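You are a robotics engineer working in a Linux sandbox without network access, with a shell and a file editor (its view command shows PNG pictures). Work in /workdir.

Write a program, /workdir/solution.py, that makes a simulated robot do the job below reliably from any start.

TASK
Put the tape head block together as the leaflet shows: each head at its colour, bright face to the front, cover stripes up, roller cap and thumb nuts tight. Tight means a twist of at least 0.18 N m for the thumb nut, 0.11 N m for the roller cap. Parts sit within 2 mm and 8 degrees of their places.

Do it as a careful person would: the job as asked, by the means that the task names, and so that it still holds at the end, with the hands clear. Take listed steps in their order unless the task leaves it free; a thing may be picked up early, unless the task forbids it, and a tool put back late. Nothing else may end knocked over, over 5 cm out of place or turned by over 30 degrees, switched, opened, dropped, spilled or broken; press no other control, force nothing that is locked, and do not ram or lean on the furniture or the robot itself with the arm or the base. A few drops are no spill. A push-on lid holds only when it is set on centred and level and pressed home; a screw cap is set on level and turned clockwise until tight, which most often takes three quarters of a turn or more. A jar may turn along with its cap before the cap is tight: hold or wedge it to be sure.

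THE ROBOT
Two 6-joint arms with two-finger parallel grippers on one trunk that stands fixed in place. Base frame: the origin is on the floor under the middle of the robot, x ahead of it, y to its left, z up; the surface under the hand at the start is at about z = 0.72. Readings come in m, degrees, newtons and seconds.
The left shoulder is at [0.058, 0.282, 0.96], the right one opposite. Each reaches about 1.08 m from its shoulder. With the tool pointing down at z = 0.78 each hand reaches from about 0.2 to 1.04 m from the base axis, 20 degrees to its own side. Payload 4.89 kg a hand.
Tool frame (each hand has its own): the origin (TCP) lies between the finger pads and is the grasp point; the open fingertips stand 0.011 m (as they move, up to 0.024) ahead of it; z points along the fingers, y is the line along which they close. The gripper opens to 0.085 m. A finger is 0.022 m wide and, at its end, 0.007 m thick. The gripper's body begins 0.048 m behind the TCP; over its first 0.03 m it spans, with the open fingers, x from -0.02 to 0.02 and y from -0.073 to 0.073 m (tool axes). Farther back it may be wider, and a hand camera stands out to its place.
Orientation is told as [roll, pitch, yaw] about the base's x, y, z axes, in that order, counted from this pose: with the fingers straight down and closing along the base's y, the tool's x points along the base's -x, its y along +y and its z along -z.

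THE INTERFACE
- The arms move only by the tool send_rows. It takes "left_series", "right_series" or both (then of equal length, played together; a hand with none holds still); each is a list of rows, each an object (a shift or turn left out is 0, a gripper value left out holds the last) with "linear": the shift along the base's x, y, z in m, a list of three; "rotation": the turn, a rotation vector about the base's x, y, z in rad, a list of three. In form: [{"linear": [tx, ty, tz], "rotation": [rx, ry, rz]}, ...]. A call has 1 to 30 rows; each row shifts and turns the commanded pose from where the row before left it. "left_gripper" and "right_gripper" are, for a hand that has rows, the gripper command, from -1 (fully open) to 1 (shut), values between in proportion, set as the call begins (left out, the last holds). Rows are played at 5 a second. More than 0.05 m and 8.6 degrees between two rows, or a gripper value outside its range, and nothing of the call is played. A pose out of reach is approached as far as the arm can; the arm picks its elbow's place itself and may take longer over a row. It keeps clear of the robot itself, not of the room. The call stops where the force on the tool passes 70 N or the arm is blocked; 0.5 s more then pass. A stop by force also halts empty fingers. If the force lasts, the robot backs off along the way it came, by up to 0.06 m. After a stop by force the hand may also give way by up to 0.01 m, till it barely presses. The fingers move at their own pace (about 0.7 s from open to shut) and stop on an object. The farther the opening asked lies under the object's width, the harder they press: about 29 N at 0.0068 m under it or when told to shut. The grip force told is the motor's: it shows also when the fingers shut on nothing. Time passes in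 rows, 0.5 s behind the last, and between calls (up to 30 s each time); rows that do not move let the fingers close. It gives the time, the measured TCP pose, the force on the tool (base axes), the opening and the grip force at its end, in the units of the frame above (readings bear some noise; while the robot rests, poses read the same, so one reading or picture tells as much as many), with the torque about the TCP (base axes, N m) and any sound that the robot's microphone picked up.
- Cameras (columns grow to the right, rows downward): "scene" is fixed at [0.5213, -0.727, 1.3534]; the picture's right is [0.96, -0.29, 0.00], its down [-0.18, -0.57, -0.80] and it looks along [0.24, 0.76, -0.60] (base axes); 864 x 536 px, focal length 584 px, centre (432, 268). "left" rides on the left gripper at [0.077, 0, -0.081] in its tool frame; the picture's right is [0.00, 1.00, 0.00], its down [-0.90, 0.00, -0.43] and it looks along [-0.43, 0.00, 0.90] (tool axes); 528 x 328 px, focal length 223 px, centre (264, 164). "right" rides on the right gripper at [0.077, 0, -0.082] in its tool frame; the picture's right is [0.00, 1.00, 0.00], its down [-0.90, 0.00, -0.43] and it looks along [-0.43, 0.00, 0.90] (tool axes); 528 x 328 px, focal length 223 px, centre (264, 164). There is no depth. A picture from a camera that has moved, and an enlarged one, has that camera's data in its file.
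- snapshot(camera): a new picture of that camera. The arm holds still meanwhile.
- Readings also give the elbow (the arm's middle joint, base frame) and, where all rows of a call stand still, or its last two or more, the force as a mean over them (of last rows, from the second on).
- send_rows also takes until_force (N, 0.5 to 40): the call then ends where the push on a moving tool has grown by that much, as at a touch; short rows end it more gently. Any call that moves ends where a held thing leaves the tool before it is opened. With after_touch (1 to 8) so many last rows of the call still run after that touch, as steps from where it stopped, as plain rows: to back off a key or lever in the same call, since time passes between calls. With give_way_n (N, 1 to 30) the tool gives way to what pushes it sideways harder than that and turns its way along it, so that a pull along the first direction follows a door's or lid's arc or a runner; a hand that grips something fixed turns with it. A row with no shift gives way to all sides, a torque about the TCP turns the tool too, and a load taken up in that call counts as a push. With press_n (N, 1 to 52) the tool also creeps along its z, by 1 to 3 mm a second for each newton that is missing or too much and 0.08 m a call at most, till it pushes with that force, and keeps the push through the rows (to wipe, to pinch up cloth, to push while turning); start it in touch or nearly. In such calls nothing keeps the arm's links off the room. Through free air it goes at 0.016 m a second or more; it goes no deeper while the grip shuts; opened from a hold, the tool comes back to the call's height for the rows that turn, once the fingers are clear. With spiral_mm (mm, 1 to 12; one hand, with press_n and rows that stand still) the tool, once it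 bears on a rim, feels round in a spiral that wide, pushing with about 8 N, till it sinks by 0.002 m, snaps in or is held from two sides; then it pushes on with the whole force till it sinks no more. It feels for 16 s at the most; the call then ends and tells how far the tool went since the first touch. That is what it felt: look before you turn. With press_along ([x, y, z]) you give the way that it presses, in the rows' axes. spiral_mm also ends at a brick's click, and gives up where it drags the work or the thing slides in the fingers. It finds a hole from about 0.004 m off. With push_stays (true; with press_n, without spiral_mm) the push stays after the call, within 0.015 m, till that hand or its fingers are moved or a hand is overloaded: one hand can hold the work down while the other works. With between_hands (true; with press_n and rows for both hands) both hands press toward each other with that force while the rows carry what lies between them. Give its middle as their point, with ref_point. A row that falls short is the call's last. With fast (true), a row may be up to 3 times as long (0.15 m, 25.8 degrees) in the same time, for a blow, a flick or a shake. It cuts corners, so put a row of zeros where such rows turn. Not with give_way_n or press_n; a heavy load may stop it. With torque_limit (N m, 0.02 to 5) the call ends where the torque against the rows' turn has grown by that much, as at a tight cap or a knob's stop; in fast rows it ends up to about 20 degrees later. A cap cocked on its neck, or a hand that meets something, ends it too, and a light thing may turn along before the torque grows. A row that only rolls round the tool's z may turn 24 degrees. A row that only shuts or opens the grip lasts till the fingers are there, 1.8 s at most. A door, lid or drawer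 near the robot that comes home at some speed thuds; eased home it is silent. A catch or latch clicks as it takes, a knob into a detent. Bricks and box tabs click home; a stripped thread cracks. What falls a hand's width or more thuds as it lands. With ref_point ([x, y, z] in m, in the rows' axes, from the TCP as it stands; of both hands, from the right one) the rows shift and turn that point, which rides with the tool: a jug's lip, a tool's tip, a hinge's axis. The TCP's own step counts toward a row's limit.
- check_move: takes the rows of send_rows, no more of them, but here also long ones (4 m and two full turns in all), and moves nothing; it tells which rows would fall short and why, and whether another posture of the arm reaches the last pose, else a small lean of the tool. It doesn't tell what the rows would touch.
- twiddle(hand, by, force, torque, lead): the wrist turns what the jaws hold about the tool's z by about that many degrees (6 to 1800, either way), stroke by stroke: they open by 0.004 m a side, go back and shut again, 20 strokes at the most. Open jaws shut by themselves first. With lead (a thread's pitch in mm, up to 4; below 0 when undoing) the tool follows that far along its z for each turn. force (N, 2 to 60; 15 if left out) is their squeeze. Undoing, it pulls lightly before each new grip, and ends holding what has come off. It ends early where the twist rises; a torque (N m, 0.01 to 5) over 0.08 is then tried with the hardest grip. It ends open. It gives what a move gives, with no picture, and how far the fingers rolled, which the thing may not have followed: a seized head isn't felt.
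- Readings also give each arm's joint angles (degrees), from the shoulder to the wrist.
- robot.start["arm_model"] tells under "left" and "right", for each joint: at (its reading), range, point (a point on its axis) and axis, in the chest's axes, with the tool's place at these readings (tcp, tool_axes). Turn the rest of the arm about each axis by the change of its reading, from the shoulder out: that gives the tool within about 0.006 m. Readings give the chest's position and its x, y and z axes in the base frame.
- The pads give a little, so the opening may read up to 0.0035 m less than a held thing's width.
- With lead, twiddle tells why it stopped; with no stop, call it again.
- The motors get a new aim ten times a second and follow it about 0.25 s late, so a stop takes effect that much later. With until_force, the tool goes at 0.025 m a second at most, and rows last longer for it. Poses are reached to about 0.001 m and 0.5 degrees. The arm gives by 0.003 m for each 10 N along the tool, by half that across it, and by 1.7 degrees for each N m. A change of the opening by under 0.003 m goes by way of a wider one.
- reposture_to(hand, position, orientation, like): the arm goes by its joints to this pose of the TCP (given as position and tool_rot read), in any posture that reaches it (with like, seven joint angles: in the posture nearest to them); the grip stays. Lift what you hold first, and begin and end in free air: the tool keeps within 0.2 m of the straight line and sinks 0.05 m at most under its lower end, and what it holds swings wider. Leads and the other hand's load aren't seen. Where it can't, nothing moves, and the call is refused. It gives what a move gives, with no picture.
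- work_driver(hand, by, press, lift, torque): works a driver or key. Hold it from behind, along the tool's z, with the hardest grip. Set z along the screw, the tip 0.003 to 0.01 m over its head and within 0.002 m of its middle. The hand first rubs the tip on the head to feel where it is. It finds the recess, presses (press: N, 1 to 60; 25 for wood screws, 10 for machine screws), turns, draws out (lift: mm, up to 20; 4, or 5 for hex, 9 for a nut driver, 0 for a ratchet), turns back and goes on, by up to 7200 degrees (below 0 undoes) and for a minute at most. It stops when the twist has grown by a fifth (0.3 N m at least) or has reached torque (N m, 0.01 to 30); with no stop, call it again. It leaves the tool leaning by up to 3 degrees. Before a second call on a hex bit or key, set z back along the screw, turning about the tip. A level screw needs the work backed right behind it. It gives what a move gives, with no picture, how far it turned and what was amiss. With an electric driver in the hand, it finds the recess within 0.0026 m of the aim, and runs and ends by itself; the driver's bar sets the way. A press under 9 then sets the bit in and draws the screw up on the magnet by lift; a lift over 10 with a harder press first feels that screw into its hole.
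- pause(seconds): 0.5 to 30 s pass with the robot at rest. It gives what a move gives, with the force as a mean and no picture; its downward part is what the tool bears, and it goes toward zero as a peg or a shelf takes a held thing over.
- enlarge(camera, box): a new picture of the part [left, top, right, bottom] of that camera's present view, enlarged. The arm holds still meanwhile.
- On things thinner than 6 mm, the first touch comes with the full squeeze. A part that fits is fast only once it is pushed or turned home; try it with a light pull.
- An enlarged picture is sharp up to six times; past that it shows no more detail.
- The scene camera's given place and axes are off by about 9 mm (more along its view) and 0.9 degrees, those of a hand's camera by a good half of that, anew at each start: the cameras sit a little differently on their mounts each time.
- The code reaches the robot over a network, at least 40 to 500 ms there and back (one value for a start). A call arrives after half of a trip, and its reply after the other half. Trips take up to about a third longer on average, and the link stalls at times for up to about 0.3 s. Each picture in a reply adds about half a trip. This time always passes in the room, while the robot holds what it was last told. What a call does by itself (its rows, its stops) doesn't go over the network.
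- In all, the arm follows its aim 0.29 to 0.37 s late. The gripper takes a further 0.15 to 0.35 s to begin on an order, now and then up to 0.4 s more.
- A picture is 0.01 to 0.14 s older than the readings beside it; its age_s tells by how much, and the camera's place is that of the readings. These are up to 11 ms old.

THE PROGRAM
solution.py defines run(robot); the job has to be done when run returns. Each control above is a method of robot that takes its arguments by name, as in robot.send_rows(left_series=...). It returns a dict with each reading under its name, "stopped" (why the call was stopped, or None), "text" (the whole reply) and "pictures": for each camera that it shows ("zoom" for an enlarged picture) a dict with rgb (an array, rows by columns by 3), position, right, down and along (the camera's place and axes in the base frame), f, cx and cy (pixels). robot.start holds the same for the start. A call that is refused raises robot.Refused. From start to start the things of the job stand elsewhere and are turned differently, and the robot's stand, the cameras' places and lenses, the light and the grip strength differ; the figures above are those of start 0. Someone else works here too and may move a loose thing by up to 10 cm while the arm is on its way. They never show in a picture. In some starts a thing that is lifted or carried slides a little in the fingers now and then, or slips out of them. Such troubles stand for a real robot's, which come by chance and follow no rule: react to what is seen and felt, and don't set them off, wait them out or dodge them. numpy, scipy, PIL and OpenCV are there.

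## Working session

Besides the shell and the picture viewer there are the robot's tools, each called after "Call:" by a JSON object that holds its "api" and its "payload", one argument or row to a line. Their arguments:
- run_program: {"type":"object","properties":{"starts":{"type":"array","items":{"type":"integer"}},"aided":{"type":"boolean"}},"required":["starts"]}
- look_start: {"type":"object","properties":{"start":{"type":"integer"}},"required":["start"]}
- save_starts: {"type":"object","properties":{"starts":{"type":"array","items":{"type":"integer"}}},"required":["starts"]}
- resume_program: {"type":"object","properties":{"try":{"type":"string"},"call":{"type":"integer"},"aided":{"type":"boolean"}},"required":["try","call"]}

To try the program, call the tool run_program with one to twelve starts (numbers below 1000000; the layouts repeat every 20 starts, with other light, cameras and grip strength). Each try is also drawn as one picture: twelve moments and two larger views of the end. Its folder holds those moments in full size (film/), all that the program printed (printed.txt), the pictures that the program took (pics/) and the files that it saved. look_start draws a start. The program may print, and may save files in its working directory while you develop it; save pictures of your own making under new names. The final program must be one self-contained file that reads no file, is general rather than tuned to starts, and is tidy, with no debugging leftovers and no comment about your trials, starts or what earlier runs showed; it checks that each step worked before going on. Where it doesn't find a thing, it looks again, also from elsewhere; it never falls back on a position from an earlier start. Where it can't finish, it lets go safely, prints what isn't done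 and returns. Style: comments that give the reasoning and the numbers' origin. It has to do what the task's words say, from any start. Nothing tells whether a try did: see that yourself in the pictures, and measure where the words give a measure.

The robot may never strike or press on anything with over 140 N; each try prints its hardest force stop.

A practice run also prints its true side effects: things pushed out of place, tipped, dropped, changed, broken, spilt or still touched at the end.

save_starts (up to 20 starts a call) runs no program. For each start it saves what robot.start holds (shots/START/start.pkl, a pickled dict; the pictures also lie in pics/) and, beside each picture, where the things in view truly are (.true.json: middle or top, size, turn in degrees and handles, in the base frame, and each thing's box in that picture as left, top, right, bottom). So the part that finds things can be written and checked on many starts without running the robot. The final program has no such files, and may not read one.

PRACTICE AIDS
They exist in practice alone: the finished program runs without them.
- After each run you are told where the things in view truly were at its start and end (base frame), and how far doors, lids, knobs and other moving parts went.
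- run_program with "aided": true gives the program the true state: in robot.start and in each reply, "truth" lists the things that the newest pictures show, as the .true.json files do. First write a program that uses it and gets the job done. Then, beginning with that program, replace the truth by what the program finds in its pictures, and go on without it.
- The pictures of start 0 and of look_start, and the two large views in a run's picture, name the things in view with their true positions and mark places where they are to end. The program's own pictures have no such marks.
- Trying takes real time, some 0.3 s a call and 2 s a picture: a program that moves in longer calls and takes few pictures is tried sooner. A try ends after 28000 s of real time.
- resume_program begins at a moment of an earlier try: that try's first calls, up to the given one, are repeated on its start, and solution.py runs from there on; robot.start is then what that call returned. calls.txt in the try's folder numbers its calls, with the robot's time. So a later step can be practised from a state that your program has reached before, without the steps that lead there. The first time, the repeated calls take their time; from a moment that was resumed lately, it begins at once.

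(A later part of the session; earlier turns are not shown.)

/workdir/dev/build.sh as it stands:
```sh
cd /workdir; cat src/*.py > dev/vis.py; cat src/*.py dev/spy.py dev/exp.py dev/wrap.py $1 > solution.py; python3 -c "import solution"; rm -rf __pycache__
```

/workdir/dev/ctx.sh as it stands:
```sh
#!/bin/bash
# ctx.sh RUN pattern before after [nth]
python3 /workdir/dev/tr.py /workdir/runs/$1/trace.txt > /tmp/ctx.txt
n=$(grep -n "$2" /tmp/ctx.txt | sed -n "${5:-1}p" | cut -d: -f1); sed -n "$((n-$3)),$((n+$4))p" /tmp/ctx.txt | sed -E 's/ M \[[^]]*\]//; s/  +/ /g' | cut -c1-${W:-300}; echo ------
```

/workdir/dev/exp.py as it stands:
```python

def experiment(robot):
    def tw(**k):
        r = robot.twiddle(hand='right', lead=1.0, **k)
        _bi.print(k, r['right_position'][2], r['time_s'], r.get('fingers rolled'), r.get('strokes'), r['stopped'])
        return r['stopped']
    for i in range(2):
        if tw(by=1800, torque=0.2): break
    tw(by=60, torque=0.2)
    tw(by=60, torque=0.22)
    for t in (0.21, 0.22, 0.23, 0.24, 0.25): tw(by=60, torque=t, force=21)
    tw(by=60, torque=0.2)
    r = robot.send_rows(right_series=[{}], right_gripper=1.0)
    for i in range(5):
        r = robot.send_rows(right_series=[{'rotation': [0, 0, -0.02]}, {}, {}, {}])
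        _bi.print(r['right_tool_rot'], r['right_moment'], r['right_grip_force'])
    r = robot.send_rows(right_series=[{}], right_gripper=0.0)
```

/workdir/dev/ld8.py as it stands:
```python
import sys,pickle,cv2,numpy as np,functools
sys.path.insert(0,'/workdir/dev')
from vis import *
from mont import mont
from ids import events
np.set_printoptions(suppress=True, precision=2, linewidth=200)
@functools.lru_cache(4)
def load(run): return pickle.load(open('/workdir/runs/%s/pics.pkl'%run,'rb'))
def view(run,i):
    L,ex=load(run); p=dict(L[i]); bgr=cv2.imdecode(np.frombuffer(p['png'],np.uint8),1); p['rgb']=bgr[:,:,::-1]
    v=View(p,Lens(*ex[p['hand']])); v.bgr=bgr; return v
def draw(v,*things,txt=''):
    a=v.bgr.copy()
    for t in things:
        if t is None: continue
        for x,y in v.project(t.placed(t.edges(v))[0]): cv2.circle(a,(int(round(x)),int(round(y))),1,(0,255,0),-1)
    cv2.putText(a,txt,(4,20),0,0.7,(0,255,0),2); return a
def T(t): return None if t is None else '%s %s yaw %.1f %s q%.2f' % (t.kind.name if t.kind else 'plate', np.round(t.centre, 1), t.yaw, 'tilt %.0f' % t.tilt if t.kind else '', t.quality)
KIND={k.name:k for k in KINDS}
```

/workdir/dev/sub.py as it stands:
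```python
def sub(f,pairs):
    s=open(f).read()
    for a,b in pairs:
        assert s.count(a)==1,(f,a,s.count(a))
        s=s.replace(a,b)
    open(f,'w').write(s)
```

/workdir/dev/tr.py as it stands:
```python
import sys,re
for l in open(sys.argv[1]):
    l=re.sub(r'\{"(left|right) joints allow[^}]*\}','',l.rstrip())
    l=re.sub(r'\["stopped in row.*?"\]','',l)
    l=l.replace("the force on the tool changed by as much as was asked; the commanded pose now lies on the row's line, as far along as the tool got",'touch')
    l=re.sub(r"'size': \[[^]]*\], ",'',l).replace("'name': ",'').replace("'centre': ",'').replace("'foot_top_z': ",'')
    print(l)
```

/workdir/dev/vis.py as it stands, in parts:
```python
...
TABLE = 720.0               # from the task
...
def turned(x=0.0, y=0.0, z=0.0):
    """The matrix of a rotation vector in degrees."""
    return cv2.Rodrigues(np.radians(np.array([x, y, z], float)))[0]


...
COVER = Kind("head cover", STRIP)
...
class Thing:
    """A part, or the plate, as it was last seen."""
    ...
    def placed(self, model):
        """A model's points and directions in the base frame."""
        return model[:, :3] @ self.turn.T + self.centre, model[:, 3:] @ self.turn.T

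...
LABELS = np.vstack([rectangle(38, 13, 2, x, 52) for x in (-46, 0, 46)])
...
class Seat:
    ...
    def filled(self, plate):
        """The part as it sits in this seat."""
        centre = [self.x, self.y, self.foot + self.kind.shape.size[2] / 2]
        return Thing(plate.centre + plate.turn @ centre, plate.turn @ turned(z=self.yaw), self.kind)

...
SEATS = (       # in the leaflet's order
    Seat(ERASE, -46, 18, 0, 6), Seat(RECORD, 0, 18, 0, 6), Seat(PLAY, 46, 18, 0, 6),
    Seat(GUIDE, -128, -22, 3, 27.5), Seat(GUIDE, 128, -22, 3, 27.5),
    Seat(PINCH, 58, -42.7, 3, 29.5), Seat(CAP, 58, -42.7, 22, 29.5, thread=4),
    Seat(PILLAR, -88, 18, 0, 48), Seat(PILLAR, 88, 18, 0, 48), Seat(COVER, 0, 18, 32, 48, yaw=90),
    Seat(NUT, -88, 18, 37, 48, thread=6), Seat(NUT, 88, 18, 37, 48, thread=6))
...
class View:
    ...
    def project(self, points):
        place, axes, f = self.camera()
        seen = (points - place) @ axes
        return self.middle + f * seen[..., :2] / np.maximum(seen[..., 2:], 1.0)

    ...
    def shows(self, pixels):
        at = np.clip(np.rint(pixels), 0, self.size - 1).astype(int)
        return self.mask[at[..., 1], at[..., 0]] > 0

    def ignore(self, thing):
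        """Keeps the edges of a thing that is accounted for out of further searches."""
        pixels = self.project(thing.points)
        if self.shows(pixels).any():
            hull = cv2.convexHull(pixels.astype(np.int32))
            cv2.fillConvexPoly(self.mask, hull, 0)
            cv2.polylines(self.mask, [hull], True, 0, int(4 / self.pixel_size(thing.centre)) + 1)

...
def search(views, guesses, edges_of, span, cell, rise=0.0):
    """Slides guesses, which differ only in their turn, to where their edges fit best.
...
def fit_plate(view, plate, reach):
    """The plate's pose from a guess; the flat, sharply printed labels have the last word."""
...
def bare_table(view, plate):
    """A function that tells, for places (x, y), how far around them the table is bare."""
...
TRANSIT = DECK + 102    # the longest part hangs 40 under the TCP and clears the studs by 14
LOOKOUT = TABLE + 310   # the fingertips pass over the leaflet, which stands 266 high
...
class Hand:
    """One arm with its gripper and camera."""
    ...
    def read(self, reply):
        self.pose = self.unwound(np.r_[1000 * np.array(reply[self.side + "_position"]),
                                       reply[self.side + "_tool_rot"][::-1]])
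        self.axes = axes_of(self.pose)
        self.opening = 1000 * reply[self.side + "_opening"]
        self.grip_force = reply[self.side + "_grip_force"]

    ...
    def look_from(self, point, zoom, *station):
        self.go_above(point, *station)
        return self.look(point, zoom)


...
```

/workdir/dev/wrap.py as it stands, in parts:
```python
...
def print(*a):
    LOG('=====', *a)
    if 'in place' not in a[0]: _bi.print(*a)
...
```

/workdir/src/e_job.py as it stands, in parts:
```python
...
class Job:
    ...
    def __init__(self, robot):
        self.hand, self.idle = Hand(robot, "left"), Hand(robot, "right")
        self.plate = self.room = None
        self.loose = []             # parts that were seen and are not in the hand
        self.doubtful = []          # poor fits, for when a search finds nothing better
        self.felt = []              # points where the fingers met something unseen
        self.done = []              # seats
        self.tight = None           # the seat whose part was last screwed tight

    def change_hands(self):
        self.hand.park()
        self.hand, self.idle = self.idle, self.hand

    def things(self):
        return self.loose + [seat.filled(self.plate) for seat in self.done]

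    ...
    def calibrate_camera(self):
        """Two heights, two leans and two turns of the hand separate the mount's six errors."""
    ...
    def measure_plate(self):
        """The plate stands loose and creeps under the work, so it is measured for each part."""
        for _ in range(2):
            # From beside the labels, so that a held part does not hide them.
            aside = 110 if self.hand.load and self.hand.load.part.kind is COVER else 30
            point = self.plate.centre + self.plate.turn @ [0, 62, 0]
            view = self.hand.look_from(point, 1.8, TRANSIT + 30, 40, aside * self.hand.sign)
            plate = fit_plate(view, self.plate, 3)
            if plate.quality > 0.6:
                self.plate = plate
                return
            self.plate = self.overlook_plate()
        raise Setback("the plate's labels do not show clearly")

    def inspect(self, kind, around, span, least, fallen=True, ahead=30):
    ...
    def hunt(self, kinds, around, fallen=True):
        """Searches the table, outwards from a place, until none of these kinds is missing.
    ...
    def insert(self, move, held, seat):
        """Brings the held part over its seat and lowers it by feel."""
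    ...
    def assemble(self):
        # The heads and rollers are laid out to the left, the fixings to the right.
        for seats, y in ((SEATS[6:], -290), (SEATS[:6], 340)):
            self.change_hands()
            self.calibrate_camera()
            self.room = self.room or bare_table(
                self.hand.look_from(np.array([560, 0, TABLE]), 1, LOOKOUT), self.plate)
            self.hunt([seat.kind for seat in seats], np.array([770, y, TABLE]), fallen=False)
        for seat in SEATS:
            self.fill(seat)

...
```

```bash
cd /workdir && cat > /tmp/p.py <<'E'
import sys; sys.path.insert(0,'dev')
from sub import sub
sub('src/e_job.py',[
('self.hand, self.idle = Hand(robot, "left"), Hand(robot, "right")','self.hand, self.idle = Hand(robot, "right"), Hand(robot, "left")'),
('''        for _ in range(2):
            # From beside the labels, so that a held part does not hide them.
            aside = 110 if self.hand.load and self.hand.load.part.kind is COVER else 30
            point = self.plate.centre + self.plate.turn @ [0, 62, 0]
            view = self.hand.look_from(point, 1.8, TRANSIT + 30, 40, aside * self.hand.sign)
            plate = fit_plate(view, self.plate, 3)
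            if plate.quality > 0.6:
''','''        # From beside the labels, so that a held part does not hide them.
        aside = 110 if self.hand.load and self.hand.load.part.kind is COVER else 30
        for side in (self.hand.sign, -self.hand.sign):
            point = self.plate.centre + self.plate.turn @ [0, 62, 0]
            view = self.hand.look_from(point, 1.7, TRANSIT + 30, 40, aside * side)
            for seat in self.done:      # the cover may hide the labels' inner edges
                view.ignore(seat.filled(self.plate))
            plate = fit_plate(view, self.plate, 3)
            showing = view.shows(view.project(plate.placed(LABELS)[0])).mean()
            if plate.quality > 0.72 * max(showing, 0.5):    # the long edges alone give 0.7
'''),
('''        # The heads and rollers are laid out to the left, the fixings to the right.
        for seats, y in ((SEATS[6:], -290), (SEATS[:6], 340)):
            self.change_hands()
            self.calibrate_camera()
            self.room = self.room or bare_table(
                self.hand.look_from(np.array([560, 0, TABLE]), 1, LOOKOUT), self.plate)
            self.hunt(''','''        for _ in range(2):
            self.change_hands()
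            self.calibrate_camera()
        self.room = bare_table(self.hand.look_from(np.array([560, 0, TABLE]), 1, LOOKOUT), self.plate)
        # The fixings are laid out to the right, the heads and rollers to the left.
        for seats, y in ((SEATS[6:], -290), (SEATS[:6], 340)):
            self.hunt('''),
])
E
python3 /tmp/p.py && sh dev/build.sh && cat > /tmp/t.py <<'E'
import sys,re; sys.path.insert(0,'/workdir/dev')
from ld8 import *
for run in ['011_start110','011_start111','011_start102','008_start16','011_start118']:
    L=open(f'/workdir/runs/{run}/trace.txt').read().split('\n'); done=0; out=[]
    for l in L:
        m=re.search(r'PIC (\d+)',l)
        if m: i=int(m[1])
        if 'in place' in l: done+=1
        m=re.search(r'measure_plate plate \[(.*?)\] yaw (\S+)\s+q(\S+)',l)
        if m and done>=9:
            pl=Thing(np.array(m[1].split(),float),turned(z=float(m[2]))); v=view(run,i)
            for s in SEATS[:done]: v.ignore(s.filled(pl))
            p=fit_plate(v,pl,3); sh=v.shows(v.project(p.placed(LABELS)[0])).mean()
            print(run,done,m[3],'%.2f %.2f'%(p.quality,sh),p.centre-pl.centre,'%.2f'%(p.yaw-pl.yaw))
E
python3 /tmp/t.py
```

```text
011_start110 9 1.00 1.00 1.00 [-0.03 -0.04  0.  ] 0.01
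011_start110 9 0.62 0.62 1.00 [-0.04  0.03  0.  ] 0.04
011_start110 10 0.61 0.56 0.56 [-0.04  0.04  0.  ] 0.01
011_start110 10 0.61 0.55 0.55 [-0.06 -0.01  0.  ] 0.01
011_start110 11 1.00 1.00 1.00 [-0.03  0.03  0.  ] -0.01
011_start110 11 1.00 1.00 1.00 [-0.04  0.05  0.  ] -0.03
011_start111 9 1.00 1.00 1.00 [-0.04 -0.04  0.  ] 0.02
011_start111 9 1.00 1.00 1.00 [0.02 0.01 0.  ] -0.01
011_start111 10 1.00 1.00 1.00 [-0.01 -0.05  0.  ] -0.03
011_start111 10 1.00 1.00 1.00 [0.05 0.   0.  ] -0.01
011_start111 11 1.00 1.00 1.00 [-0.02 -0.03  0.  ] -0.02
011_start111 11 1.00 1.00 1.00 [0.01 0.02 0.  ] -0.03
011_start102 9 0.93 0.93 1.00 [0.02 0.03 0.  ] 0.00
011_start102 9 1.00 1.00 1.00 [ 0.02 -0.03  0.  ] -0.00
011_start102 10 1.00 0.62 0.62 [-0.03 -0.02  0.  ] 0.06
011_start102 10 1.00 1.00 1.00 [ 0.05 -0.05  0.  ] -0.02
011_start102 11 1.00 1.00 1.00 [-0.01 -0.03  0.  ] -0.00
011_start102 11 1.00 1.00 1.00 [0.03 0.02 0.  ] -0.03
008_start16 9 0.95 0.95 1.00 [0.03 0.04 0.  ] -0.03
008_start16 10 1.00 0.62 0.62 [-0.02 -0.07  0.  ] -0.02
008_start16 11 1.00 0.70 0.70 [-0.01  0.02  0.  ] 0.03
011_start118 9 0.97 0.97 0.97 [0.04 0.04 0.  ] 0.05
011_start118 9 0.98 0.98 0.98 [-0.    0.01  0.  ] -0.01
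011_start118 10 0.97 0.97 0.98 [-0.01  0.01  0.  ] -0.01
011_start118 10 0.99 0.99 0.99 [0.04 0.04 0.  ] -0.05
011_start118 11 1.00 1.00 1.00 [0.01 0.03 0.  ] -0.04
011_start118 11 1.00 1.00 1.00 [ 0.04 -0.05  0.  ] 0.03
```

```bash
cd /workdir && cat > /tmp/p.py <<'E'
import sys; sys.path.insert(0,'dev')
from sub import sub
sub('src/e_job.py',[
('''            for seat in self.done:      # the cover may hide the labels' inner edges
                view.ignore(seat.filled(self.plate))
''','''            for thing in self.things():     # the cover may hide the labels' inner edges
                view.ignore(thing)
'''),
])
E
python3 /tmp/p.py && sh dev/build.sh
```

```text
(no output)
```

Call:
{"api": "run_program", "payload": {
  "starts": [207,209,212,213,208,210,214,217,201,203,216,200]
}}

```text
start 207: the program ran to its end; ended at 1308 s after 502 calls; force stops 0; side effects: none; picture: runs/012_start207/film.png
truly, at the start (base frame, m): head plate middle [0.721, 0.076, 0.758], turned -177.0 degrees; erase head middle [0.785, 0.235, 0.743], turned -86.0 degrees; record head middle [0.775, 0.374, 0.743], turned -86.0 degrees; playback head middle [0.768, 0.306, 0.743], turned 142.0 degrees; guide roller middle [0.7, 0.369, 0.741], turned -86.0 degrees; spacer pillar middle [0.602, -0.063, 0.736], turned 60.0 degrees; guide roller middle [0.705, 0.304, 0.741], turned -86.0 degrees; spacer pillar middle [0.702, -0.24, 0.746], turned -99.0 degrees; pinch roller middle [0.71, 0.231, 0.739], turned -86.0 degrees; head cover middle [0.771, -0.326, 0.744], turned -91.0 degrees; thumb nut middle [0.658, -0.284, 0.737], turned -91.0 degrees; thumb nut middle [0.656, -0.354, 0.737], turned -91.0 degrees; roller cap middle [0.693, -0.393,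 0.737], turned -94.0 degrees; head parts board middle [0.74, 0.302, 0.725], turned -86.0 degrees; yellow jack plug middle [0.858, 0.339, 0.727], turned 180.0 degrees; yellow jack plug middle [0.893, 0.339, 0.727], turned 180.0 degrees
truly, at the end (base frame, m): head plate middle [0.721, 0.076, 0.758], turned -177.0 degrees; erase head middle [0.768, 0.06, 0.761], turned -177.0 degrees; record head middle [0.491, -0.029, 0.731], turned 69.0 degrees; playback head middle [0.768, 0.306, 0.743], turned 142.0 degrees; guide roller middle [0.7, 0.369, 0.741], turned -86.0 degrees; spacer pillar middle [0.607, -0.065, 0.736], turned 60.0 degrees; guide roller middle [0.705, 0.304, 0.741], turned -86.0 degrees; spacer pillar middle [0.702, -0.24, 0.746], turned -99.0 degrees; pinch roller middle [0.71, 0.231, 0.739], turned -86.0 degrees; head cover middle [0.771, -0.326, 0.744], turned -91.0 degrees; thumb nut middle [0.658, -0.284, 0.737], turned -91.0 degrees; thumb nut middle [0.656, -0.354, 0.737], turned -91.0 degrees; roller cap middle [0.693, -0.393, 0.737], turned -94.0 degrees; head parts board middle [0.715, -0.325, 0.731], turned -91.0 degrees; head parts board middle [0.74, 0.302, 0.725], turned -86.0 degrees
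record head: the part has slipped out of the fingers
record head: the part has slipped out of the fingers
Stopped: a record head is nowhere to be seen.
Not done: record head, playback head, guide roller, guide roller, pinch roller, roller cap, spacer pillar, spacer pillar, head cover, thumb nut, thumb nut

start 209: the program ran to its end; ended at 1174 s after 396 calls; force stops 0; side effects: none; picture: runs/012_start209/film.png
truly, at the start (base frame, m): head plate middle [0.777, 0.087, 0.758], turned -156.0 degrees; erase head middle [0.798, 0.312, 0.743], turned -103.0 degrees; record head middle [0.83, 0.449, 0.743], turned -103.0 degrees; playback head middle [0.814, 0.381, 0.743], turned -103.0 degrees; guide roller middle [0.757, 0.466, 0.741], turned -103.0 degrees; spacer pillar middle [0.671, -0.111, 0.736], turned 32.0 degrees; guide roller middle [0.746, 0.417, 0.741], turned 65.0 degrees; spacer pillar middle [0.803, -0.378, 0.736], turned 95.0 degrees; pinch roller middle [0.712, 0.351, 0.739], turned 134.0 degrees; head cover middle [0.844, -0.21, 0.744], turned -90.0 degrees; thumb nut middle [0.73, -0.17, 0.737], turned -90.0 degrees; thumb nut middle [0.73, -0.24, 0.737], turned -90.0 degrees; roller cap middle [0.775, -0.279, 0.737], turned 77.0 degrees; head parts board middle [0.788, -0.21, 0.731], turned -90.0 degrees; head parts board middle [0.775, 0.39, 0.725], turned -103.0 degrees; yellow jack plug middle [0.908, 0.439, 0.727], turned 180.0 degrees
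truly, at the end (base frame, m): head plate middle [0.777, 0.087, 0.758], turned -156.0 degrees; erase head middle [0.826, 0.089, 0.761], turned -156.0 degrees; record head middle [0.784, 0.071, 0.761], turned -156.0 degrees; playback head middle [0.742, 0.052, 0.761], turned -156.0 degrees; guide roller middle [0.651, 0.055, 0.762], turned -132.0 degrees; spacer pillar middle [0.864, 0.107, 0.764], turned 53.0 degrees; guide roller middle [0.885, 0.16, 0.762], turned 63.0 degrees; spacer pillar middle [0.704, 0.034, 0.764], turned 132.0 degrees; pinch roller middle [0.707, 0.102, 0.76], turned 89.0 degrees; head cover middle [0.785, 0.071, 0.782], turned -156.0 degrees; thumb nut middle [0.864, 0.107, 0.792], turned -96.0 degrees; thumb nut middle [0.704, 0.034, 0.792], turned -137.0 degrees; roller cap middle [0.706, 0.102, 0.777], turned 93.0 degrees; head parts board middle [0.775, 0.39, 0.725], turned -103.0 degrees
The tape head block is complete.

start 212: the program ran to its end; ended at 1174 s after 435 calls; force stops 0; side effects: none; picture: runs/012_start212/film.png
truly, at the start (base frame, m): head plate middle [0.732, 0.067, 0.758], turned -166.0 degrees; erase head middle [0.834, 0.262, 0.743], turned -88.0 degrees; record head middle [0.83, 0.402, 0.743], turned -88.0 degrees; playback head middle [0.832, 0.332, 0.743], turned -88.0 degrees; guide roller middle [0.755, 0.4, 0.741], turned -88.0 degrees; spacer pillar middle [0.933, -0.255, 0.736], turned 111.0 degrees; guide roller middle [0.756, 0.335, 0.741], turned -88.0 degrees; spacer pillar middle [0.652, -0.34, 0.736], turned 171.0 degrees; pinch roller middle [0.758, 0.262, 0.739], turned -88.0 degrees; head cover middle [0.827, -0.266, 0.744], turned -90.0 degrees; thumb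 nut middle [0.713, -0.226, 0.737], turned -90.0 degrees; thumb nut middle [0.713, -0.296, 0.737], turned -90.0 degrees; roller cap middle [0.767, -0.336, 0.737], turned -90.0 degrees; head parts board middle [0.792, 0.331, 0.725], turned -88.0 degrees; head parts board middle [0.771, -0.266, 0.731], turned -90.0 degrees; yellow jack plug middle [0.908, 0.389, 0.727], turned 180.0 degrees
truly, at the end (base frame, m): head plate middle [0.732, 0.067, 0.758], turned -166.0 degrees; erase head middle [0.781, 0.06, 0.761], turned -166.0 degrees; record head middle [0.736, 0.049, 0.761], turned -166.0 degrees; playback head middle [0.691, 0.038, 0.761], turned -166.0 degrees; guide roller middle [0.602, 0.058, 0.762], turned -110.0 degrees; spacer pillar middle [0.822, 0.07, 0.764], turned 140.0 degrees; guide roller middle [0.851, 0.119, 0.762], turned -96.0 degrees; pinch roller middle [0.665, 0.095, 0.76], turned -150.0 degrees; head cover middle [0.736, 0.049, 0.782], turned -166.0 degrees; thumb nut middle [0.822, 0.07, 0.792], turned -91.0 degrees; thumb nut middle [0.651, 0.029, 0.792], turned -90.0 degrees; roller cap middle [0.666, 0.095, 0.777], turned -49.0 degrees
erase head: the part has shifted in the fingers
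playback head: the part has slipped out of the fingers
The tape head block is complete.

start 213: the program ran to its end; ended at 1166 s after 438 calls; force stops 0; side effects: none; picture: runs/012_start213/film.png
truly, at the start (base frame, m): head plate middle [0.723, 0.048, 0.758], turned -63.0 degrees; erase head middle [0.814, 0.289, 0.743], turned -133.0 degrees; record head middle [0.832, 0.416, 0.743], turned -90.0 degrees; playback head middle [0.83, 0.359, 0.743], turned 83.0 degrees; guide roller middle [0.757, 0.416, 0.741], turned -90.0 degrees; spacer pillar middle [0.682, -0.164, 0.736], turned 42.0 degrees; guide roller middle [0.757, 0.351, 0.741], turned -90.0 degrees; spacer pillar middle [0.786, -0.396, 0.736], turned -144.0 degrees; pinch roller middle [0.756, 0.278, 0.739], turned -90.0 degrees; head cover middle [0.844, -0.26, 0.744], turned -90.0 degrees; thumb nut middle [0.73, -0.22, 0.737], turned -90.0 degrees; thumb nut middle [0.73, -0.276, 0.737], turned 99.0 degrees; roller cap middle [0.783, -0.33, 0.737], turned -90.0 degrees; head parts board middle [0.792, 0.346, 0.725], turned -90.0 degrees; yellow jack plug middle [0.908, 0.389, 0.727], turned 180.0 degrees; yellow jack plug middle [0.943, 0.389, 0.727], turned 180.0 degrees
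truly, at the end (base frame, m): head plate middle [0.723, 0.047, 0.758], turned -63.0 degrees; erase head middle [0.719, 0.096, 0.761], turned -63.0 degrees; record head middle [0.739, 0.055, 0.761], turned -63.0 degrees; playback head middle [0.76, 0.014, 0.761], turned -63.0 degrees; guide roller middle [0.761, -0.077, 0.762], turned -166.0 degrees; guide roller middle [0.645, 0.152, 0.762], turned -106.0 degrees; spacer pillar middle [0.779, -0.023, 0.764], turned 109.0 degrees; pinch roller middle [0.711, -0.024, 0.76], turned -90.0 degrees; head cover middle [0.739, 0.056, 0.782], turned 117.0 degrees; thumb nut middle [0.699, 0.134, 0.792], turned -92.0 degrees; thumb nut middle [0.778, -0.023, 0.792], turned 83.0 degrees; roller cap middle [0.71, -0.024, 0.777], turned -65.0 degrees; head parts board middle [0.792, 0.346, 0.725], turned -90.0 degrees
erase head: the part is no longer where it was
spacer pillar: the fingers met something on the way down
The tape head block is complete.

start 208: the program ran to its end; ended at 1329 s after 542 calls; force stops 0; side effects: none; picture: runs/012_start208/film.png
truly, at the start (base frame, m): head plate middle [0.758, -0.04, 0.758], turned -139.0 degrees; erase head middle [0.926, 0.173, 0.743], turned -163.0 degrees; record head middle [0.897, 0.324, 0.743], turned -136.0 degrees; playback head middle [0.92, 0.259, 0.743], turned -85.0 degrees; guide roller middle [0.84, 0.322, 0.741], turned -85.0 degrees; spacer pillar middle [0.99, -0.038, 0.736], turned -143.0 degrees; guide roller middle [0.845, 0.258, 0.741], turned -85.0 degrees; spacer pillar middle [0.81, -0.473, 0.736], turned -60.0 degrees; pinch roller middle [0.851, 0.185, 0.739], turned -85.0 degrees; head cover middle [0.929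, -0.357, 0.744], turned -94.0 degrees; thumb nut middle [0.819, -0.308, 0.737], turned -94.0 degrees; thumb nut middle [0.813, -0.378, 0.737], turned -94.0 degrees; roller cap middle [0.861, -0.412, 0.737], turned -99.0 degrees; head parts board middle [0.874, -0.352, 0.731], turned -94.0 degrees
truly, at the end (base frame, m): head plate middle [0.758, -0.04, 0.758], turned -139.0 degrees; erase head middle [0.805, -0.024, 0.761], turned -139.0 degrees; record head middle [0.769, -0.055, 0.761], turned -139.0 degrees; playback head middle [0.734, -0.084, 0.761], turned -139.0 degrees; guide roller middle [0.646, -0.107, 0.762], turned -105.0 degrees; guide roller middle [0.84, 0.059, 0.762], turned -121.0 degrees; spacer pillar middle [0.702, -0.111, 0.764], turned -33.0 degrees; pinch roller middle [0.685, -0.045, 0.76], turned -108.0 degrees; head cover middle [0.77, -0.054, 0.782], turned 41.0 degrees; thumb nut middle [0.836, 0.003, 0.792], turned -106.0 degrees; thumb nut middle [0.702, -0.111, 0.792], turned -99.0 degrees; roller cap middle [0.686, -0.045, 0.777], turned -65.0 degrees
truly, parts that move: brown shipping carton back bottom flap turns from 90 (shut) to 0 (open) degrees: 0 at the start, 0 to 0 on the way, 0 at the end
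guide roller: the part has shifted in the fingers
guide roller: the part has shifted in the fingers
The tape head block is complete.

start 210: the program ran to its end; ended at 1277 s after 472 calls; force stops 0; side effects: none; picture: runs/012_start210/film.png
truly, at the start (base frame, m): head plate middle [0.752, 0.078, 0.758], turned -20.0 degrees; erase head middle [0.809, 0.288, 0.743], turned -97.0 degrees; record head middle [0.827, 0.427, 0.743], turned -97.0 degrees; playback head middle [0.818, 0.358, 0.743], turned -97.0 degrees; guide roller middle [0.747, 0.417, 0.741], turned -70.0 degrees; spacer pillar middle [0.944, -0.032, 0.736], turned 73.0 degrees; guide roller middle [0.744, 0.372, 0.741], turned -97.0 degrees; spacer pillar middle [0.639, -0.195, 0.736], turned -164.0 degrees; pinch roller middle [0.733, 0.283, 0.739], turned -128.0 degrees; head cover middle [0.835, -0.256, 0.744], turned -101.0 degrees; thumb nut middle [0.731, -0.194, 0.737], turned -101.0 degrees; thumb nut middle [0.717, -0.263, 0.737], turned -101.0 degrees; roller cap middle [0.761, -0.312, 0.737], turned -101.0 degrees; head parts board middle [0.778, 0.363, 0.725], turned -97.0 degrees; head parts board middle [0.78, -0.245, 0.731], turned -101.0 degrees; yellow jack plug middle [0.908, 0.389, 0.727], turned 180.0 degrees
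truly, at the end (base frame, m): head plate middle [0.752, 0.078, 0.758], turned -20.0 degrees; erase head middle [0.714, 0.111, 0.761], turned -20.0 degrees; record head middle [0.758, 0.096, 0.761], turned -20.0 degrees; playback head middle [0.802, 0.08, 0.761], turned -20.0 degrees; guide roller middle [0.865, 0.014, 0.762], turned -99.0 degrees; spacer pillar middle [0.675, 0.125, 0.764], turned 83.0 degrees; guide roller middle [0.623, 0.101, 0.762], turned -159.0 degrees; pinch roller middle [0.792, 0.019, 0.76], turned -83.0 degrees; head cover middle [0.757, 0.095, 0.782], turned 161.0 degrees; thumb nut middle [0.675, 0.125, 0.792], turned -105.0 degrees; thumb nut middle [0.841, 0.066, 0.792], turned -89.0 degrees; roller cap middle [0.792, 0.018, 0.777], turned -86.0 degrees; head parts board middle [0.778, 0.363, 0.725], turned -97.0 degrees
pinch roller: the part is no longer where it was
The tape head block is complete.

start 214: the program ran to its end; ended at 1240 s after 463 calls; force stops 0; side effects: none; picture: runs/012_start214/film.png
truly, at the start (base frame, m): head plate middle [0.743, 0.104, 0.758], turned -160.0 degrees; erase head middle [0.878, 0.32, 0.743], turned -90.0 degrees; record head middle [0.86, 0.443, 0.743], turned -49.0 degrees; playback head middle [0.878, 0.39, 0.743], turned -90.0 degrees; guide roller middle [0.803, 0.46, 0.741], turned -90.0 degrees; spacer pillar middle [0.948, 0.023, 0.736], turned -3.0 degrees; guide roller middle [0.784, 0.412, 0.741], turned 49.0 degrees; spacer pillar middle [0.696, -0.219, 0.736], turned -66.0 degrees; pinch roller middle [0.803, 0.322, 0.739], turned -90.0 degrees; head cover middle [0.884, -0.201, 0.744], turned -80.0 degrees; thumb nut middle [0.765, -0.181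, 0.737], turned -80.0 degrees; thumb nut middle [0.777, -0.25, 0.737], turned -80.0 degrees; roller cap middle [0.818, -0.293, 0.737], turned 144.0 degrees; head parts board middle [0.829, -0.21, 0.731], turned -80.0 degrees; head parts board middle [0.838, 0.39, 0.725], turned -90.0 degrees
truly, at the end (base frame, m): head plate middle [0.743, 0.104, 0.758], turned -160.0 degrees; erase head middle [0.793, 0.103, 0.761], turned -160.0 degrees; record head middle [0.75, 0.087, 0.761], turned -160.0 degrees; playback head middle [0.706, 0.071, 0.761], turned -160.0 degrees; guide roller middle [0.615, 0.081, 0.762], turned -119.0 degrees; guide roller middle [0.855, 0.169, 0.762], turned 56.0 degrees; pinch roller middle [0.674, 0.125, 0.76], turned -135.0 degrees; head cover middle [0.75, 0.088, 0.782], turned 20.0 degrees; thumb nut middle [0.832, 0.118, 0.792], turned -87.0 degrees; thumb nut middle [0.666, 0.057, 0.792], turned -74.0 degrees; roller cap middle [0.673, 0.124, 0.777], turned -177.0 degrees
erase head: the part is no longer where it was
The tape head block is complete.

start 217: the program ran to its end; ended at 1318 s after 458 calls; force stops 0; side effects: none; picture: runs/012_start217/film.png
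truly, at the start (base frame, m): head plate middle [0.764, 0.041, 0.758], turned 76.0 degrees; erase head middle [0.695, 0.268, 0.743], turned -95.0 degrees; record head middle [0.706, 0.407, 0.743], turned -95.0 degrees; playback head middle [0.7, 0.337, 0.743], turned -95.0 degrees; guide roller middle [0.645, 0.393, 0.741], turned -62.0 degrees; spacer pillar middle [0.535, -0.301, 0.736], turned 42.0 degrees; guide roller middle [0.643, 0.347, 0.741], turned -78.0 degrees; spacer pillar middle [0.671, -0.408, 0.728], turned 3.0 degrees; pinch roller middle [0.62, 0.276, 0.739], turned -95.0 degrees; head cover middle [0.737, -0.257, 0.744], turned -85.0 degrees; thumb nut middle [0.62, -0.226, 0.737], turned -85.0 degrees; thumb nut middle [0.626, -0.296, 0.737], turned -85.0 degrees; roller cap middle [0.682, -0.332, 0.737], turned -85.0 degrees; head parts board middle [0.681, -0.262, 0.731], turned -85.0 degrees; head parts board middle [0.66, 0.341, 0.725], turned -95.0 degrees; yellow jack plug middle [0.808, 0.389, 0.727], turned 180.0 degrees
truly, at the end (base frame, m): head plate middle [0.763, 0.042, 0.758], turned 76.0 degrees; erase head middle [0.735, 0.002, 0.761], turned 76.0 degrees; record head middle [0.746, 0.046, 0.761], turned 75.0 degrees; playback head middle [0.757, 0.09, 0.761], turned 76.0 degrees; guide roller middle [0.816, 0.161, 0.762], turned -90.0 degrees; spacer pillar middle [0.725, -0.04, 0.764], turned 88.0 degrees; guide roller middle [0.754, -0.088, 0.762], turned -107.0 degrees; spacer pillar middle [0.767, 0.131, 0.764], turned 106.0 degrees; pinch roller middle [0.819, 0.088, 0.76], turned -110.0 degrees; head cover middle [0.747, 0.046, 0.782], turned 76.0 degrees; thumb nut middle [0.725, -0.039, 0.792], turned -96.0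 degrees; thumb nut middle [0.767, 0.131, 0.792], turned -75.0 degrees; roller cap middle [0.819, 0.088, 0.777], turned -37.0 degrees; head parts board middle [0.66, 0.341, 0.725], turned -95.0 degrees; head parts board middle [0.681, -0.262, 0.731], turned -85.0 degrees; yellow jack plug middle [0.808, 0.389, 0.727], turned 180.0 degrees
The tape head block is complete.

start 201: the program ran to its end; ended at 1352 s after 484 calls; force stops 0; side effects: none; picture: runs/012_start201/film.png
truly, at the start (base frame, m): head plate middle [0.715, 0.004, 0.758], turned -92.0 degrees; erase head middle [0.714, 0.21, 0.743], turned -4.0 degrees; record head middle [0.716, 0.349, 0.743], turned -64.0 degrees; playback head middle [0.722, 0.298, 0.743], turned -95.0 degrees; guide roller middle [0.653, 0.374, 0.741], turned -95.0 degrees; spacer pillar middle [0.58, -0.119, 0.736], turned -72.0 degrees; guide roller middle [0.648, 0.309, 0.741], turned -95.0 degrees; spacer pillar middle [0.79, -0.301, 0.736], turned 140.0 degrees; pinch roller middle [0.639, 0.223, 0.739], turned 31.0 degrees; head cover middle [0.723, -0.333, 0.744], turned -90.0 degrees; thumb nut middle [0.593, -0.309, 0.737], turned -26.0 degrees; thumb nut middle [0.609, -0.363, 0.737], turned -90.0 degrees; roller cap middle [0.662, -0.383, 0.737], turned 28.0 degrees; head parts board middle [0.682, 0.301, 0.725], turned -95.0 degrees; yellow jack plug middle [0.808, 0.339, 0.727], turned 180.0 degrees; head parts board middle [0.667, -0.333, 0.731], turned -90.0 degrees
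truly, at the end (base frame, m): head plate middle [0.715, 0.004, 0.758], turned -92.0 degrees; erase head middle [0.735, 0.049, 0.761], turned -92.0 degrees; record head middle [0.733, 0.003, 0.761], turned -92.0 degrees; playback head middle [0.731, -0.043, 0.761], turned -92.0 degrees; guide roller middle [0.689, -0.124, 0.762], turned -124.0 degrees; spacer pillar middle [0.736, 0.091, 0.764], turned -20.0 degrees; guide roller middle [0.696, 0.132, 0.762], turned -110.0 degrees; spacer pillar middle [0.73, -0.085, 0.764], turned -177.0 degrees; pinch roller middle [0.67, -0.053, 0.76], turned 2.0 degrees; head cover middle [0.733, 0.003, 0.782], turned 88.0 degrees; thumb nut middle [0.735, 0.091, 0.792], turned -26.0 degrees; thumb nut middle [0.731, -0.085, 0.792], turned 98.0 degrees; roller cap middle [0.67, -0.053, 0.777], turned 66.0 degrees; head parts board middle [0.667, -0.333, 0.731], turned -90.0 degrees; head parts board middle [0.682, 0.301, 0.725], turned -95.0 degrees; yellow session lead middle [0.825, 0.475, 0.723]
thumb nut: the part has slipped out of the fingers
thumb nut: the part has slipped out of the fingers
The tape head block is complete.

start 203: the program ran to its end; ended at 1244 s after 418 calls; force stops 0; side effects: none; picture: runs/012_start203/film.png
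truly, at the start (base frame, m): head plate middle [0.754, 0.109, 0.758], turned 15.0 degrees; erase head middle [0.828, 0.27, 0.743], turned -90.0 degrees; record head middle [0.828, 0.41, 0.743], turned -90.0 degrees; playback head middle [0.828, 0.34, 0.743], turned -90.0 degrees; guide roller middle [0.753, 0.41, 0.741], turned -90.0 degrees; spacer pillar middle [0.875, -0.07, 0.736], turned -84.0 degrees; guide roller middle [0.753, 0.345, 0.741], turned -90.0 degrees; spacer pillar middle [0.897, -0.356, 0.736], turned 135.0 degrees; pinch roller middle [0.753, 0.272, 0.739], turned -90.0 degrees; head cover middle [0.844, -0.26, 0.744], turned -90.0 degrees; thumb nut middle [0.741, -0.22, 0.737], turned -139.0 degrees; thumb nut middle [0.73, -0.29, 0.737], turned -90.0 degrees; roller cap middle [0.792, -0.32, 0.737], turned 65.0 degrees; head parts board middle [0.788, -0.26, 0.731], turned -90.0 degrees; head parts board middle [0.788, 0.34, 0.725], turned -90.0 degrees
truly, at the end (base frame, m): head plate middle [0.754, 0.108, 0.758], turned 15.0 degrees; erase head middle [0.705, 0.114, 0.761], turned 15.0 degrees; record head middle [0.749, 0.125, 0.761], turned 15.0 degrees; playback head middle [0.794, 0.137, 0.761], turned 15.0 degrees; guide roller middle [0.883, 0.12, 0.762], turned -120.0 degrees; spacer pillar middle [0.664, 0.103, 0.764], turned -70.0 degrees; guide roller middle [0.635, 0.054, 0.762], turned -90.0 degrees; pinch roller middle [0.821, 0.082, 0.76], turned -151.0 degrees; head cover middle [0.749, 0.126, 0.782], turned -165.0 degrees; thumb nut middle [0.664, 0.103, 0.792], turned -141.0 degrees; thumb nut middle [0.834, 0.148, 0.792], turned -68.0 degrees; roller cap middle [0.821, 0.082, 0.777], turned 119.0 degrees
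The tape head block is complete.

start 216: the program ran to its end; ended at 1148 s after 428 calls; force stops 0; side effects: none; picture: runs/012_start216/film.png
truly, at the start (base frame, m): head plate middle [0.745, -0.014, 0.758], turned -76.0 degrees; erase head middle [0.773, 0.215, 0.743], turned -94.0 degrees; record head middle [0.782, 0.355, 0.743], turned -94.0 degrees; playback head middle [0.777, 0.285, 0.743], turned -94.0 degrees; guide roller middle [0.707, 0.36, 0.741], turned -94.0 degrees; spacer pillar middle [0.626, -0.426, 0.728], turned -93.0 degrees; guide roller middle [0.69, 0.29, 0.741], turned 26.0 degrees; spacer pillar middle [0.618, -0.057, 0.736], turned -72.0 degrees; pinch roller middle [0.705, 0.209, 0.739], turned -44.0 degrees; head cover middle [0.791, -0.325, 0.744], turned -93.0 degrees; thumb nut middle [0.679, -0.28, 0.737], turned -93.0 degrees; thumb nut middle [0.675, -0.35, 0.737], turned -93.0 degrees; roller cap middle [0.726, -0.392, 0.737], turned -93.0 degrees; head parts board middle [0.735, -0.323, 0.731], turned -93.0 degrees; head parts board middle [0.737, 0.288, 0.725], turned -94.0 degrees; yellow jack plug middle [0.858, 0.339, 0.727], turned 180.0 degrees
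truly, at the end (base frame, m): head plate middle [0.744, -0.014, 0.758], turned -76.0 degrees; erase head middle [0.75, 0.035, 0.761], turned -76.0 degrees; record head middle [0.762, -0.009, 0.761], turned -75.0 degrees; playback head middle [0.773, -0.054, 0.761], turned -76.0 degrees; guide roller middle [0.755, -0.143, 0.762], turned -154.0 degrees; spacer pillar middle [0.784, -0.095, 0.764], turned -78.0 degrees; guide roller middle [0.691, 0.104, 0.762], turned 11.0 degrees; spacer pillar middle [0.74, 0.075, 0.764], turned -11.0 degrees; pinch roller middle [0.717, -0.081, 0.76], turned -45.0 degrees; head cover middle [0.762, -0.01, 0.782], turned 104.0 degrees; thumb nut middle [0.74, 0.076, 0.792], turned -77.0 degrees; thumb nut middle [0.784, -0.095, 0.792], turned -102.0 degrees; roller cap middle [0.717, -0.081, 0.777], turned -62.0 degrees; head parts board middle [0.735, -0.323, 0.731], turned -93.0 degrees; head parts board middle [0.737, 0.288, 0.725], turned -94.0 degrees
The tape head block is complete.

start 200: the program ran to its end; ended at 1228 s after 394 calls; force stops 0; side effects: none; picture: runs/012_start200/film.png
truly, at the start (base frame, m): head plate middle [0.742, 0.045, 0.758], turned 13.0 degrees; erase head middle [0.802, 0.275, 0.743], turned -93.0 degrees; record head middle [0.81, 0.415, 0.743], turned -93.0 degrees; playback head middle [0.806, 0.345, 0.743], turned -93.0 degrees; guide roller middle [0.735, 0.419, 0.741], turned -93.0 degrees; spacer pillar middle [0.765, -0.118, 0.736], turned 37.0 degrees; guide roller middle [0.731, 0.354, 0.741], turned -93.0 degrees; spacer pillar middle [0.933, -0.148, 0.736], turned -91.0 degrees; pinch roller middle [0.727, 0.281, 0.739], turned -93.0 degrees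; head cover middle [0.833, -0.296, 0.744], turned -105.0 degrees; thumb nut middle [0.721, -0.206, 0.737], turned 135.0 degrees; thumb nut middle [0.716, -0.296, 0.737], turned -105.0 degrees; roller cap middle [0.756, -0.348, 0.737], turned -105.0 degrees; head parts board middle [0.766, 0.347, 0.725], turned -93.0 degrees; yellow jack plug middle [0.908, 0.389, 0.727], turned 180.0 degrees; head parts board middle [0.779, -0.282, 0.731], turned -105.0 degrees
truly, at the end (base frame, m): head plate middle [0.742, 0.045, 0.758], turned 13.0 degrees; erase head middle [0.693, 0.052, 0.761], turned 12.0 degrees; record head middle [0.738, 0.062, 0.761], turned 13.0 degrees; playback head middle [0.783, 0.072, 0.761], turned 13.0 degrees; guide roller middle [0.872, 0.052, 0.762], turned -123.0 degrees; spacer pillar middle [0.652, 0.042, 0.764], turned 52.0 degrees; guide roller middle [0.622, -0.006, 0.762], turned -93.0 degrees; spacer pillar middle [0.824, 0.082, 0.764], turned -74.0 degrees; pinch roller middle [0.808, 0.016, 0.76], turned -153.0 degrees; head cover middle [0.737, 0.062, 0.782], turned -167.0 degrees; thumb nut middle [0.652, 0.042, 0.792], turned 133.0 degrees; thumb nut middle [0.824, 0.082, 0.792], turned -93.0 degrees; roller cap middle [0.808, 0.016, 0.777], turned -90.0 degrees; head parts board middle [0.766, 0.347, 0.725], turned -93.0 degrees
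The tape head block is complete.
```

```bash
cd /workdir; bash dev/ctx.sh 012_start207 "=====.*slipped" 12 16 2; grep -n "identify\|scan" runs/012_start207/trace.txt | tail -60 | cut -c1-220 | grep -v "None$" | head -50
```

```text
#159 L 9r [ -29. -99. -220.6] {'left_gripper': 0.2} -> [780.6 354.8 809.4] [1.6, 0.1, 0.0] F [0.17, 0.18, -0.57] w 33.7/0 t 291.9 cpu 11.7 
#160 PIC 86 left [173.0, 118.0, 349.0, 227.0]
 > near [0.03 0.14 0. ] yaw -0.2 q0.95
#161 L 3r [ 0.5 -1.8 0. ] -> [781.1 352.6 809.5] [1.6, 0.1, 0.0] F [-0.22, 0.21, -0.21] w 33.7/0 t 293.7 
#162 L 2r [ 0. 0. -45.1] {'until_force': 5} -> [781.5 352.8 764. ] [1.6, 0.1, 0.0] F [0.1, -0.6, 0.2] w 33.7/0 t 296.3 
 > feel 5 False -0.4
#163 L 1r [0 0 0] {'left_gripper': 1.0} -> [781.4 352.8 764.4] [1.6, -0.4, 0.1] F [-0.15, -0.17, 0.28] w 24.0/20 t 297.7 
#164 PIC 87 left [176.0, 153.0, 352.0, 263.0]
 > in_fingers [ 0.1 -0.34 21.3 ] q0.88
#165 L 1r [ 0. 0. 12.] {'until_force': 10} -> [781. 352.6 775.9] [1.6, -0.4, 0.1] F [-0.8, -0.4, -0.4] w 24.0/20 t 299.3 
 > feel 10 False -0.5
#166 L 12r [ -17.1 -306.9 103.6] -> [764. 45.9 880.9] [-0.1, -0.2, 0.2] F [0.23, -0.85, 0.36] w 0.2/16 t 302.5 STOP stopped in row 12 (left hand): the held thing left the tool; the commanded pose is now the measured one ['heard: thud', 'stopped in row 12 (left hand): the held thing left the tool; th
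===== record head: the part has slipped out of the fingers
#167 L 8r [ 22.3 -72.4 149.1] -> [ 785.9 -26.4 1029.8] [-0.2, -4.4, 0.3] F [-0.04, -0.03, 0.72] w 0.2/16 t 304.9 
#168 PIC 88 left [276.0, 22.0, 372.0, 81.0]
#169 L 9r [ 25.6 184.3 0. ] -> [ 812.4 157. 1029.3] [-0.2, -0.2, 0.1] F [0.22, 0.9, 0.01] w 0.2/16 t 307.8 
#170 PIC 89 left [144.0, 17.0, 240.0, 76.0]
 > identify record head at [722. 58. 761.] -> erase head [721.9 57.3 741.7] yaw 92.0 tilt 90 q0.75
#171 L 7r [ -67.9 -111.9 0. ] -> [ 744.2 45.2 1030.7] [-0.2, 0.2, 0.1] F [-0.39, -0.22, -0.05] w 0.2/16 t 312.5 cpu 2.2 
#172 L 1r [0 0 0] {'left_gripper': -1.0} -> [ 744.2 45.3 1030.7] [-0.2, 0.2, 0.0] F [0.19, -0.07, 0.0] w 85.2/0 t 314.5 
#173 PIC 90 left [94.0, 16.0, 237.0, 104.0]
#174 PIC 91 left [193.0, 16.0, 336.0, 104.0] cpu 1.2
#175 PIC 92 left [292.0, 15.0, 435.0, 104.0] cpu 7.0
#176 PIC 93 left [105.0, 78.0, 248.0, 166.0] cpu 3.1
#177 PIC 94 left [193.0, 77.0, 336.0, 166.0] cpu 0.8
#178 PIC 95 left [282.0, 77.0, 424.0, 166.0] cpu 3.2
#179 PIC 96 left [114.0, 127.0, 256.0, 216.0] cpu 1.6
#180 PIC 97 left [193.0, 127.0, 336.0, 216.0] cpu 0.8
#181 PIC 98 left [273.0, 127.0, 416.0, 216.0] cpu 0.8
------
189:  > scan record head 781,353 q0.80 | record head 676,49 q0.55 | record head 724,52 q0.55 | record head 683,26 q0.55 | record head 724,52 q0.55 | record head 770,6 q0.49 | record head 727,28 q0.49 | record head 718,27
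194:  > identify record head at [780. 352. 746.] -> record head [781.  352.6 744. ] yaw -88.3 tilt 0 q0.71
212:  > identify record head at [722.  58. 761.] -> erase head [721.9  57.3 741.7] yaw 92.0 tilt 90 q0.75
224:  > scan record head 678,57 q0.91 | record head 723,58 q0.91 | record head 723,58 q0.90 | record head 716,31 q0.62 | record head 716,31 q0.58 | record head 824,180 q0.55 | record head 824,180 q0.55 | record head 776,
229:  > identify record head at [677.  55. 774.] -> erase head [675.5  54.6 743.7] yaw -86.5 tilt 89 q0.81
234:  > identify record head at [717.  56. 774.] -> erase head [721.5  57.2 743.9] yaw -86.5 tilt 89 q0.80
239:  > identify record head at [717.  56. 774.] -> erase head [721.4  57.2 743.7] yaw -86.4 tilt 88 q0.86
244:  > identify record head at [715.  32. 774.] -> erase head [721.2  58.8 746.9] yaw -86.5 tilt 90 q0.71
249:  > identify record head at [715.  32. 774.] -> erase head [721.4  58.7 747.4] yaw 93.2 tilt 90 q0.80
254:  > identify record head at [817. 173. 746.] -> record head [822.3 178.1 733.4] yaw 8.6 tilt 180 q0.80
273:  > identify record head at [490. -30. 733.] -> record head [490.7 -30.4 732.5] yaw 68.9 tilt 180 q0.77
292:  > identify record head at [491. -30. 731.] -> erase head [490.7 -29.5 730.1] yaw 69.1 tilt 90 q0.70
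297:  > identify record head at [722.  58. 761.] -> erase head [722.2  57.3 740.6] yaw -87.0 tilt 90 q0.77
306:  > scan record head 677,56 q0.69 | record head 568,109 q0.45
311:  > identify record head at [656.  57. 774.] -> erase head [675.1  54.4 744. ] yaw -87.4 tilt 96 q0.86
328:  > scan record head 677,55 q0.83 | record head 769,19 q0.47 | record head 683,14 q0.45 | record head 769,20 q0.45 | record head 734,17 q0.44 | record head 772,62 q0.43
333:  > identify record head at [680.  56. 774.] -> erase head [675.1  54.6 744.2] yaw -86.4 tilt 88 q0.83
343:  > identify record head at [688.  23. 774.] -> erase head [675.4  51.1 764.6] yaw -179.1 tilt 147 q0.70
353:  > identify record head at [730.  26. 774.] -> erase head [716.9  44.  786.3] yaw 93.1 tilt 86 q0.69
368:  > scan 
376:  > scan 
389:  > scan 
399:  > scan 
411:  > scan record head 725,318 q0.51 | record head 753,49 q0.47 | record head 731,57 q0.47 | record head 718,387 q0.46
437:  > scan record head 1064,154 q0.55 | record head 998,133 q0.44 | record head 984,117 q0.43
447:  > identify record head at [986. 131. 746.] -> erase head [974.4 108.4 764.2] yaw 65.6 tilt 62 q0.59
452:  > identify record head at [984. 117. 746.] -> erase head [978.1 109.3 756.9] yaw 28.9 tilt 120 q0.65
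465:  > scan record head 689,-392 q0.59 | record head 686,-392 q0.51 | record head 698,-247 q0.43
486:  > scan record head 1023,-375 q0.44
497:  > scan 
509:  > scan record head 725,57 q0.55 | record head 726,59 q0.55 | record head 783,134 q0.54 | record head 764,50 q0.51 | record head 762,12 q0.48 | record head 995,114 q0.44 | record head 765,52 q0.44
514:  > identify record head at [728.  64. 774.] -> erase head [718.   72.8 791.8] yaw 95.5 tilt 82 q0.55
529:  > identify record head at [763.  70. 774.] -> erase head [766.7  59.6 738.6] yaw -86.6 tilt 95 q0.52
557:  > scan record head 770,-352 q0.52
572:  > scan 
581:  > scan 
587:  > scan record head 1148,248 q0.45
599:  > scan record head 1013,-383 q0.47
610:  > scan 
```

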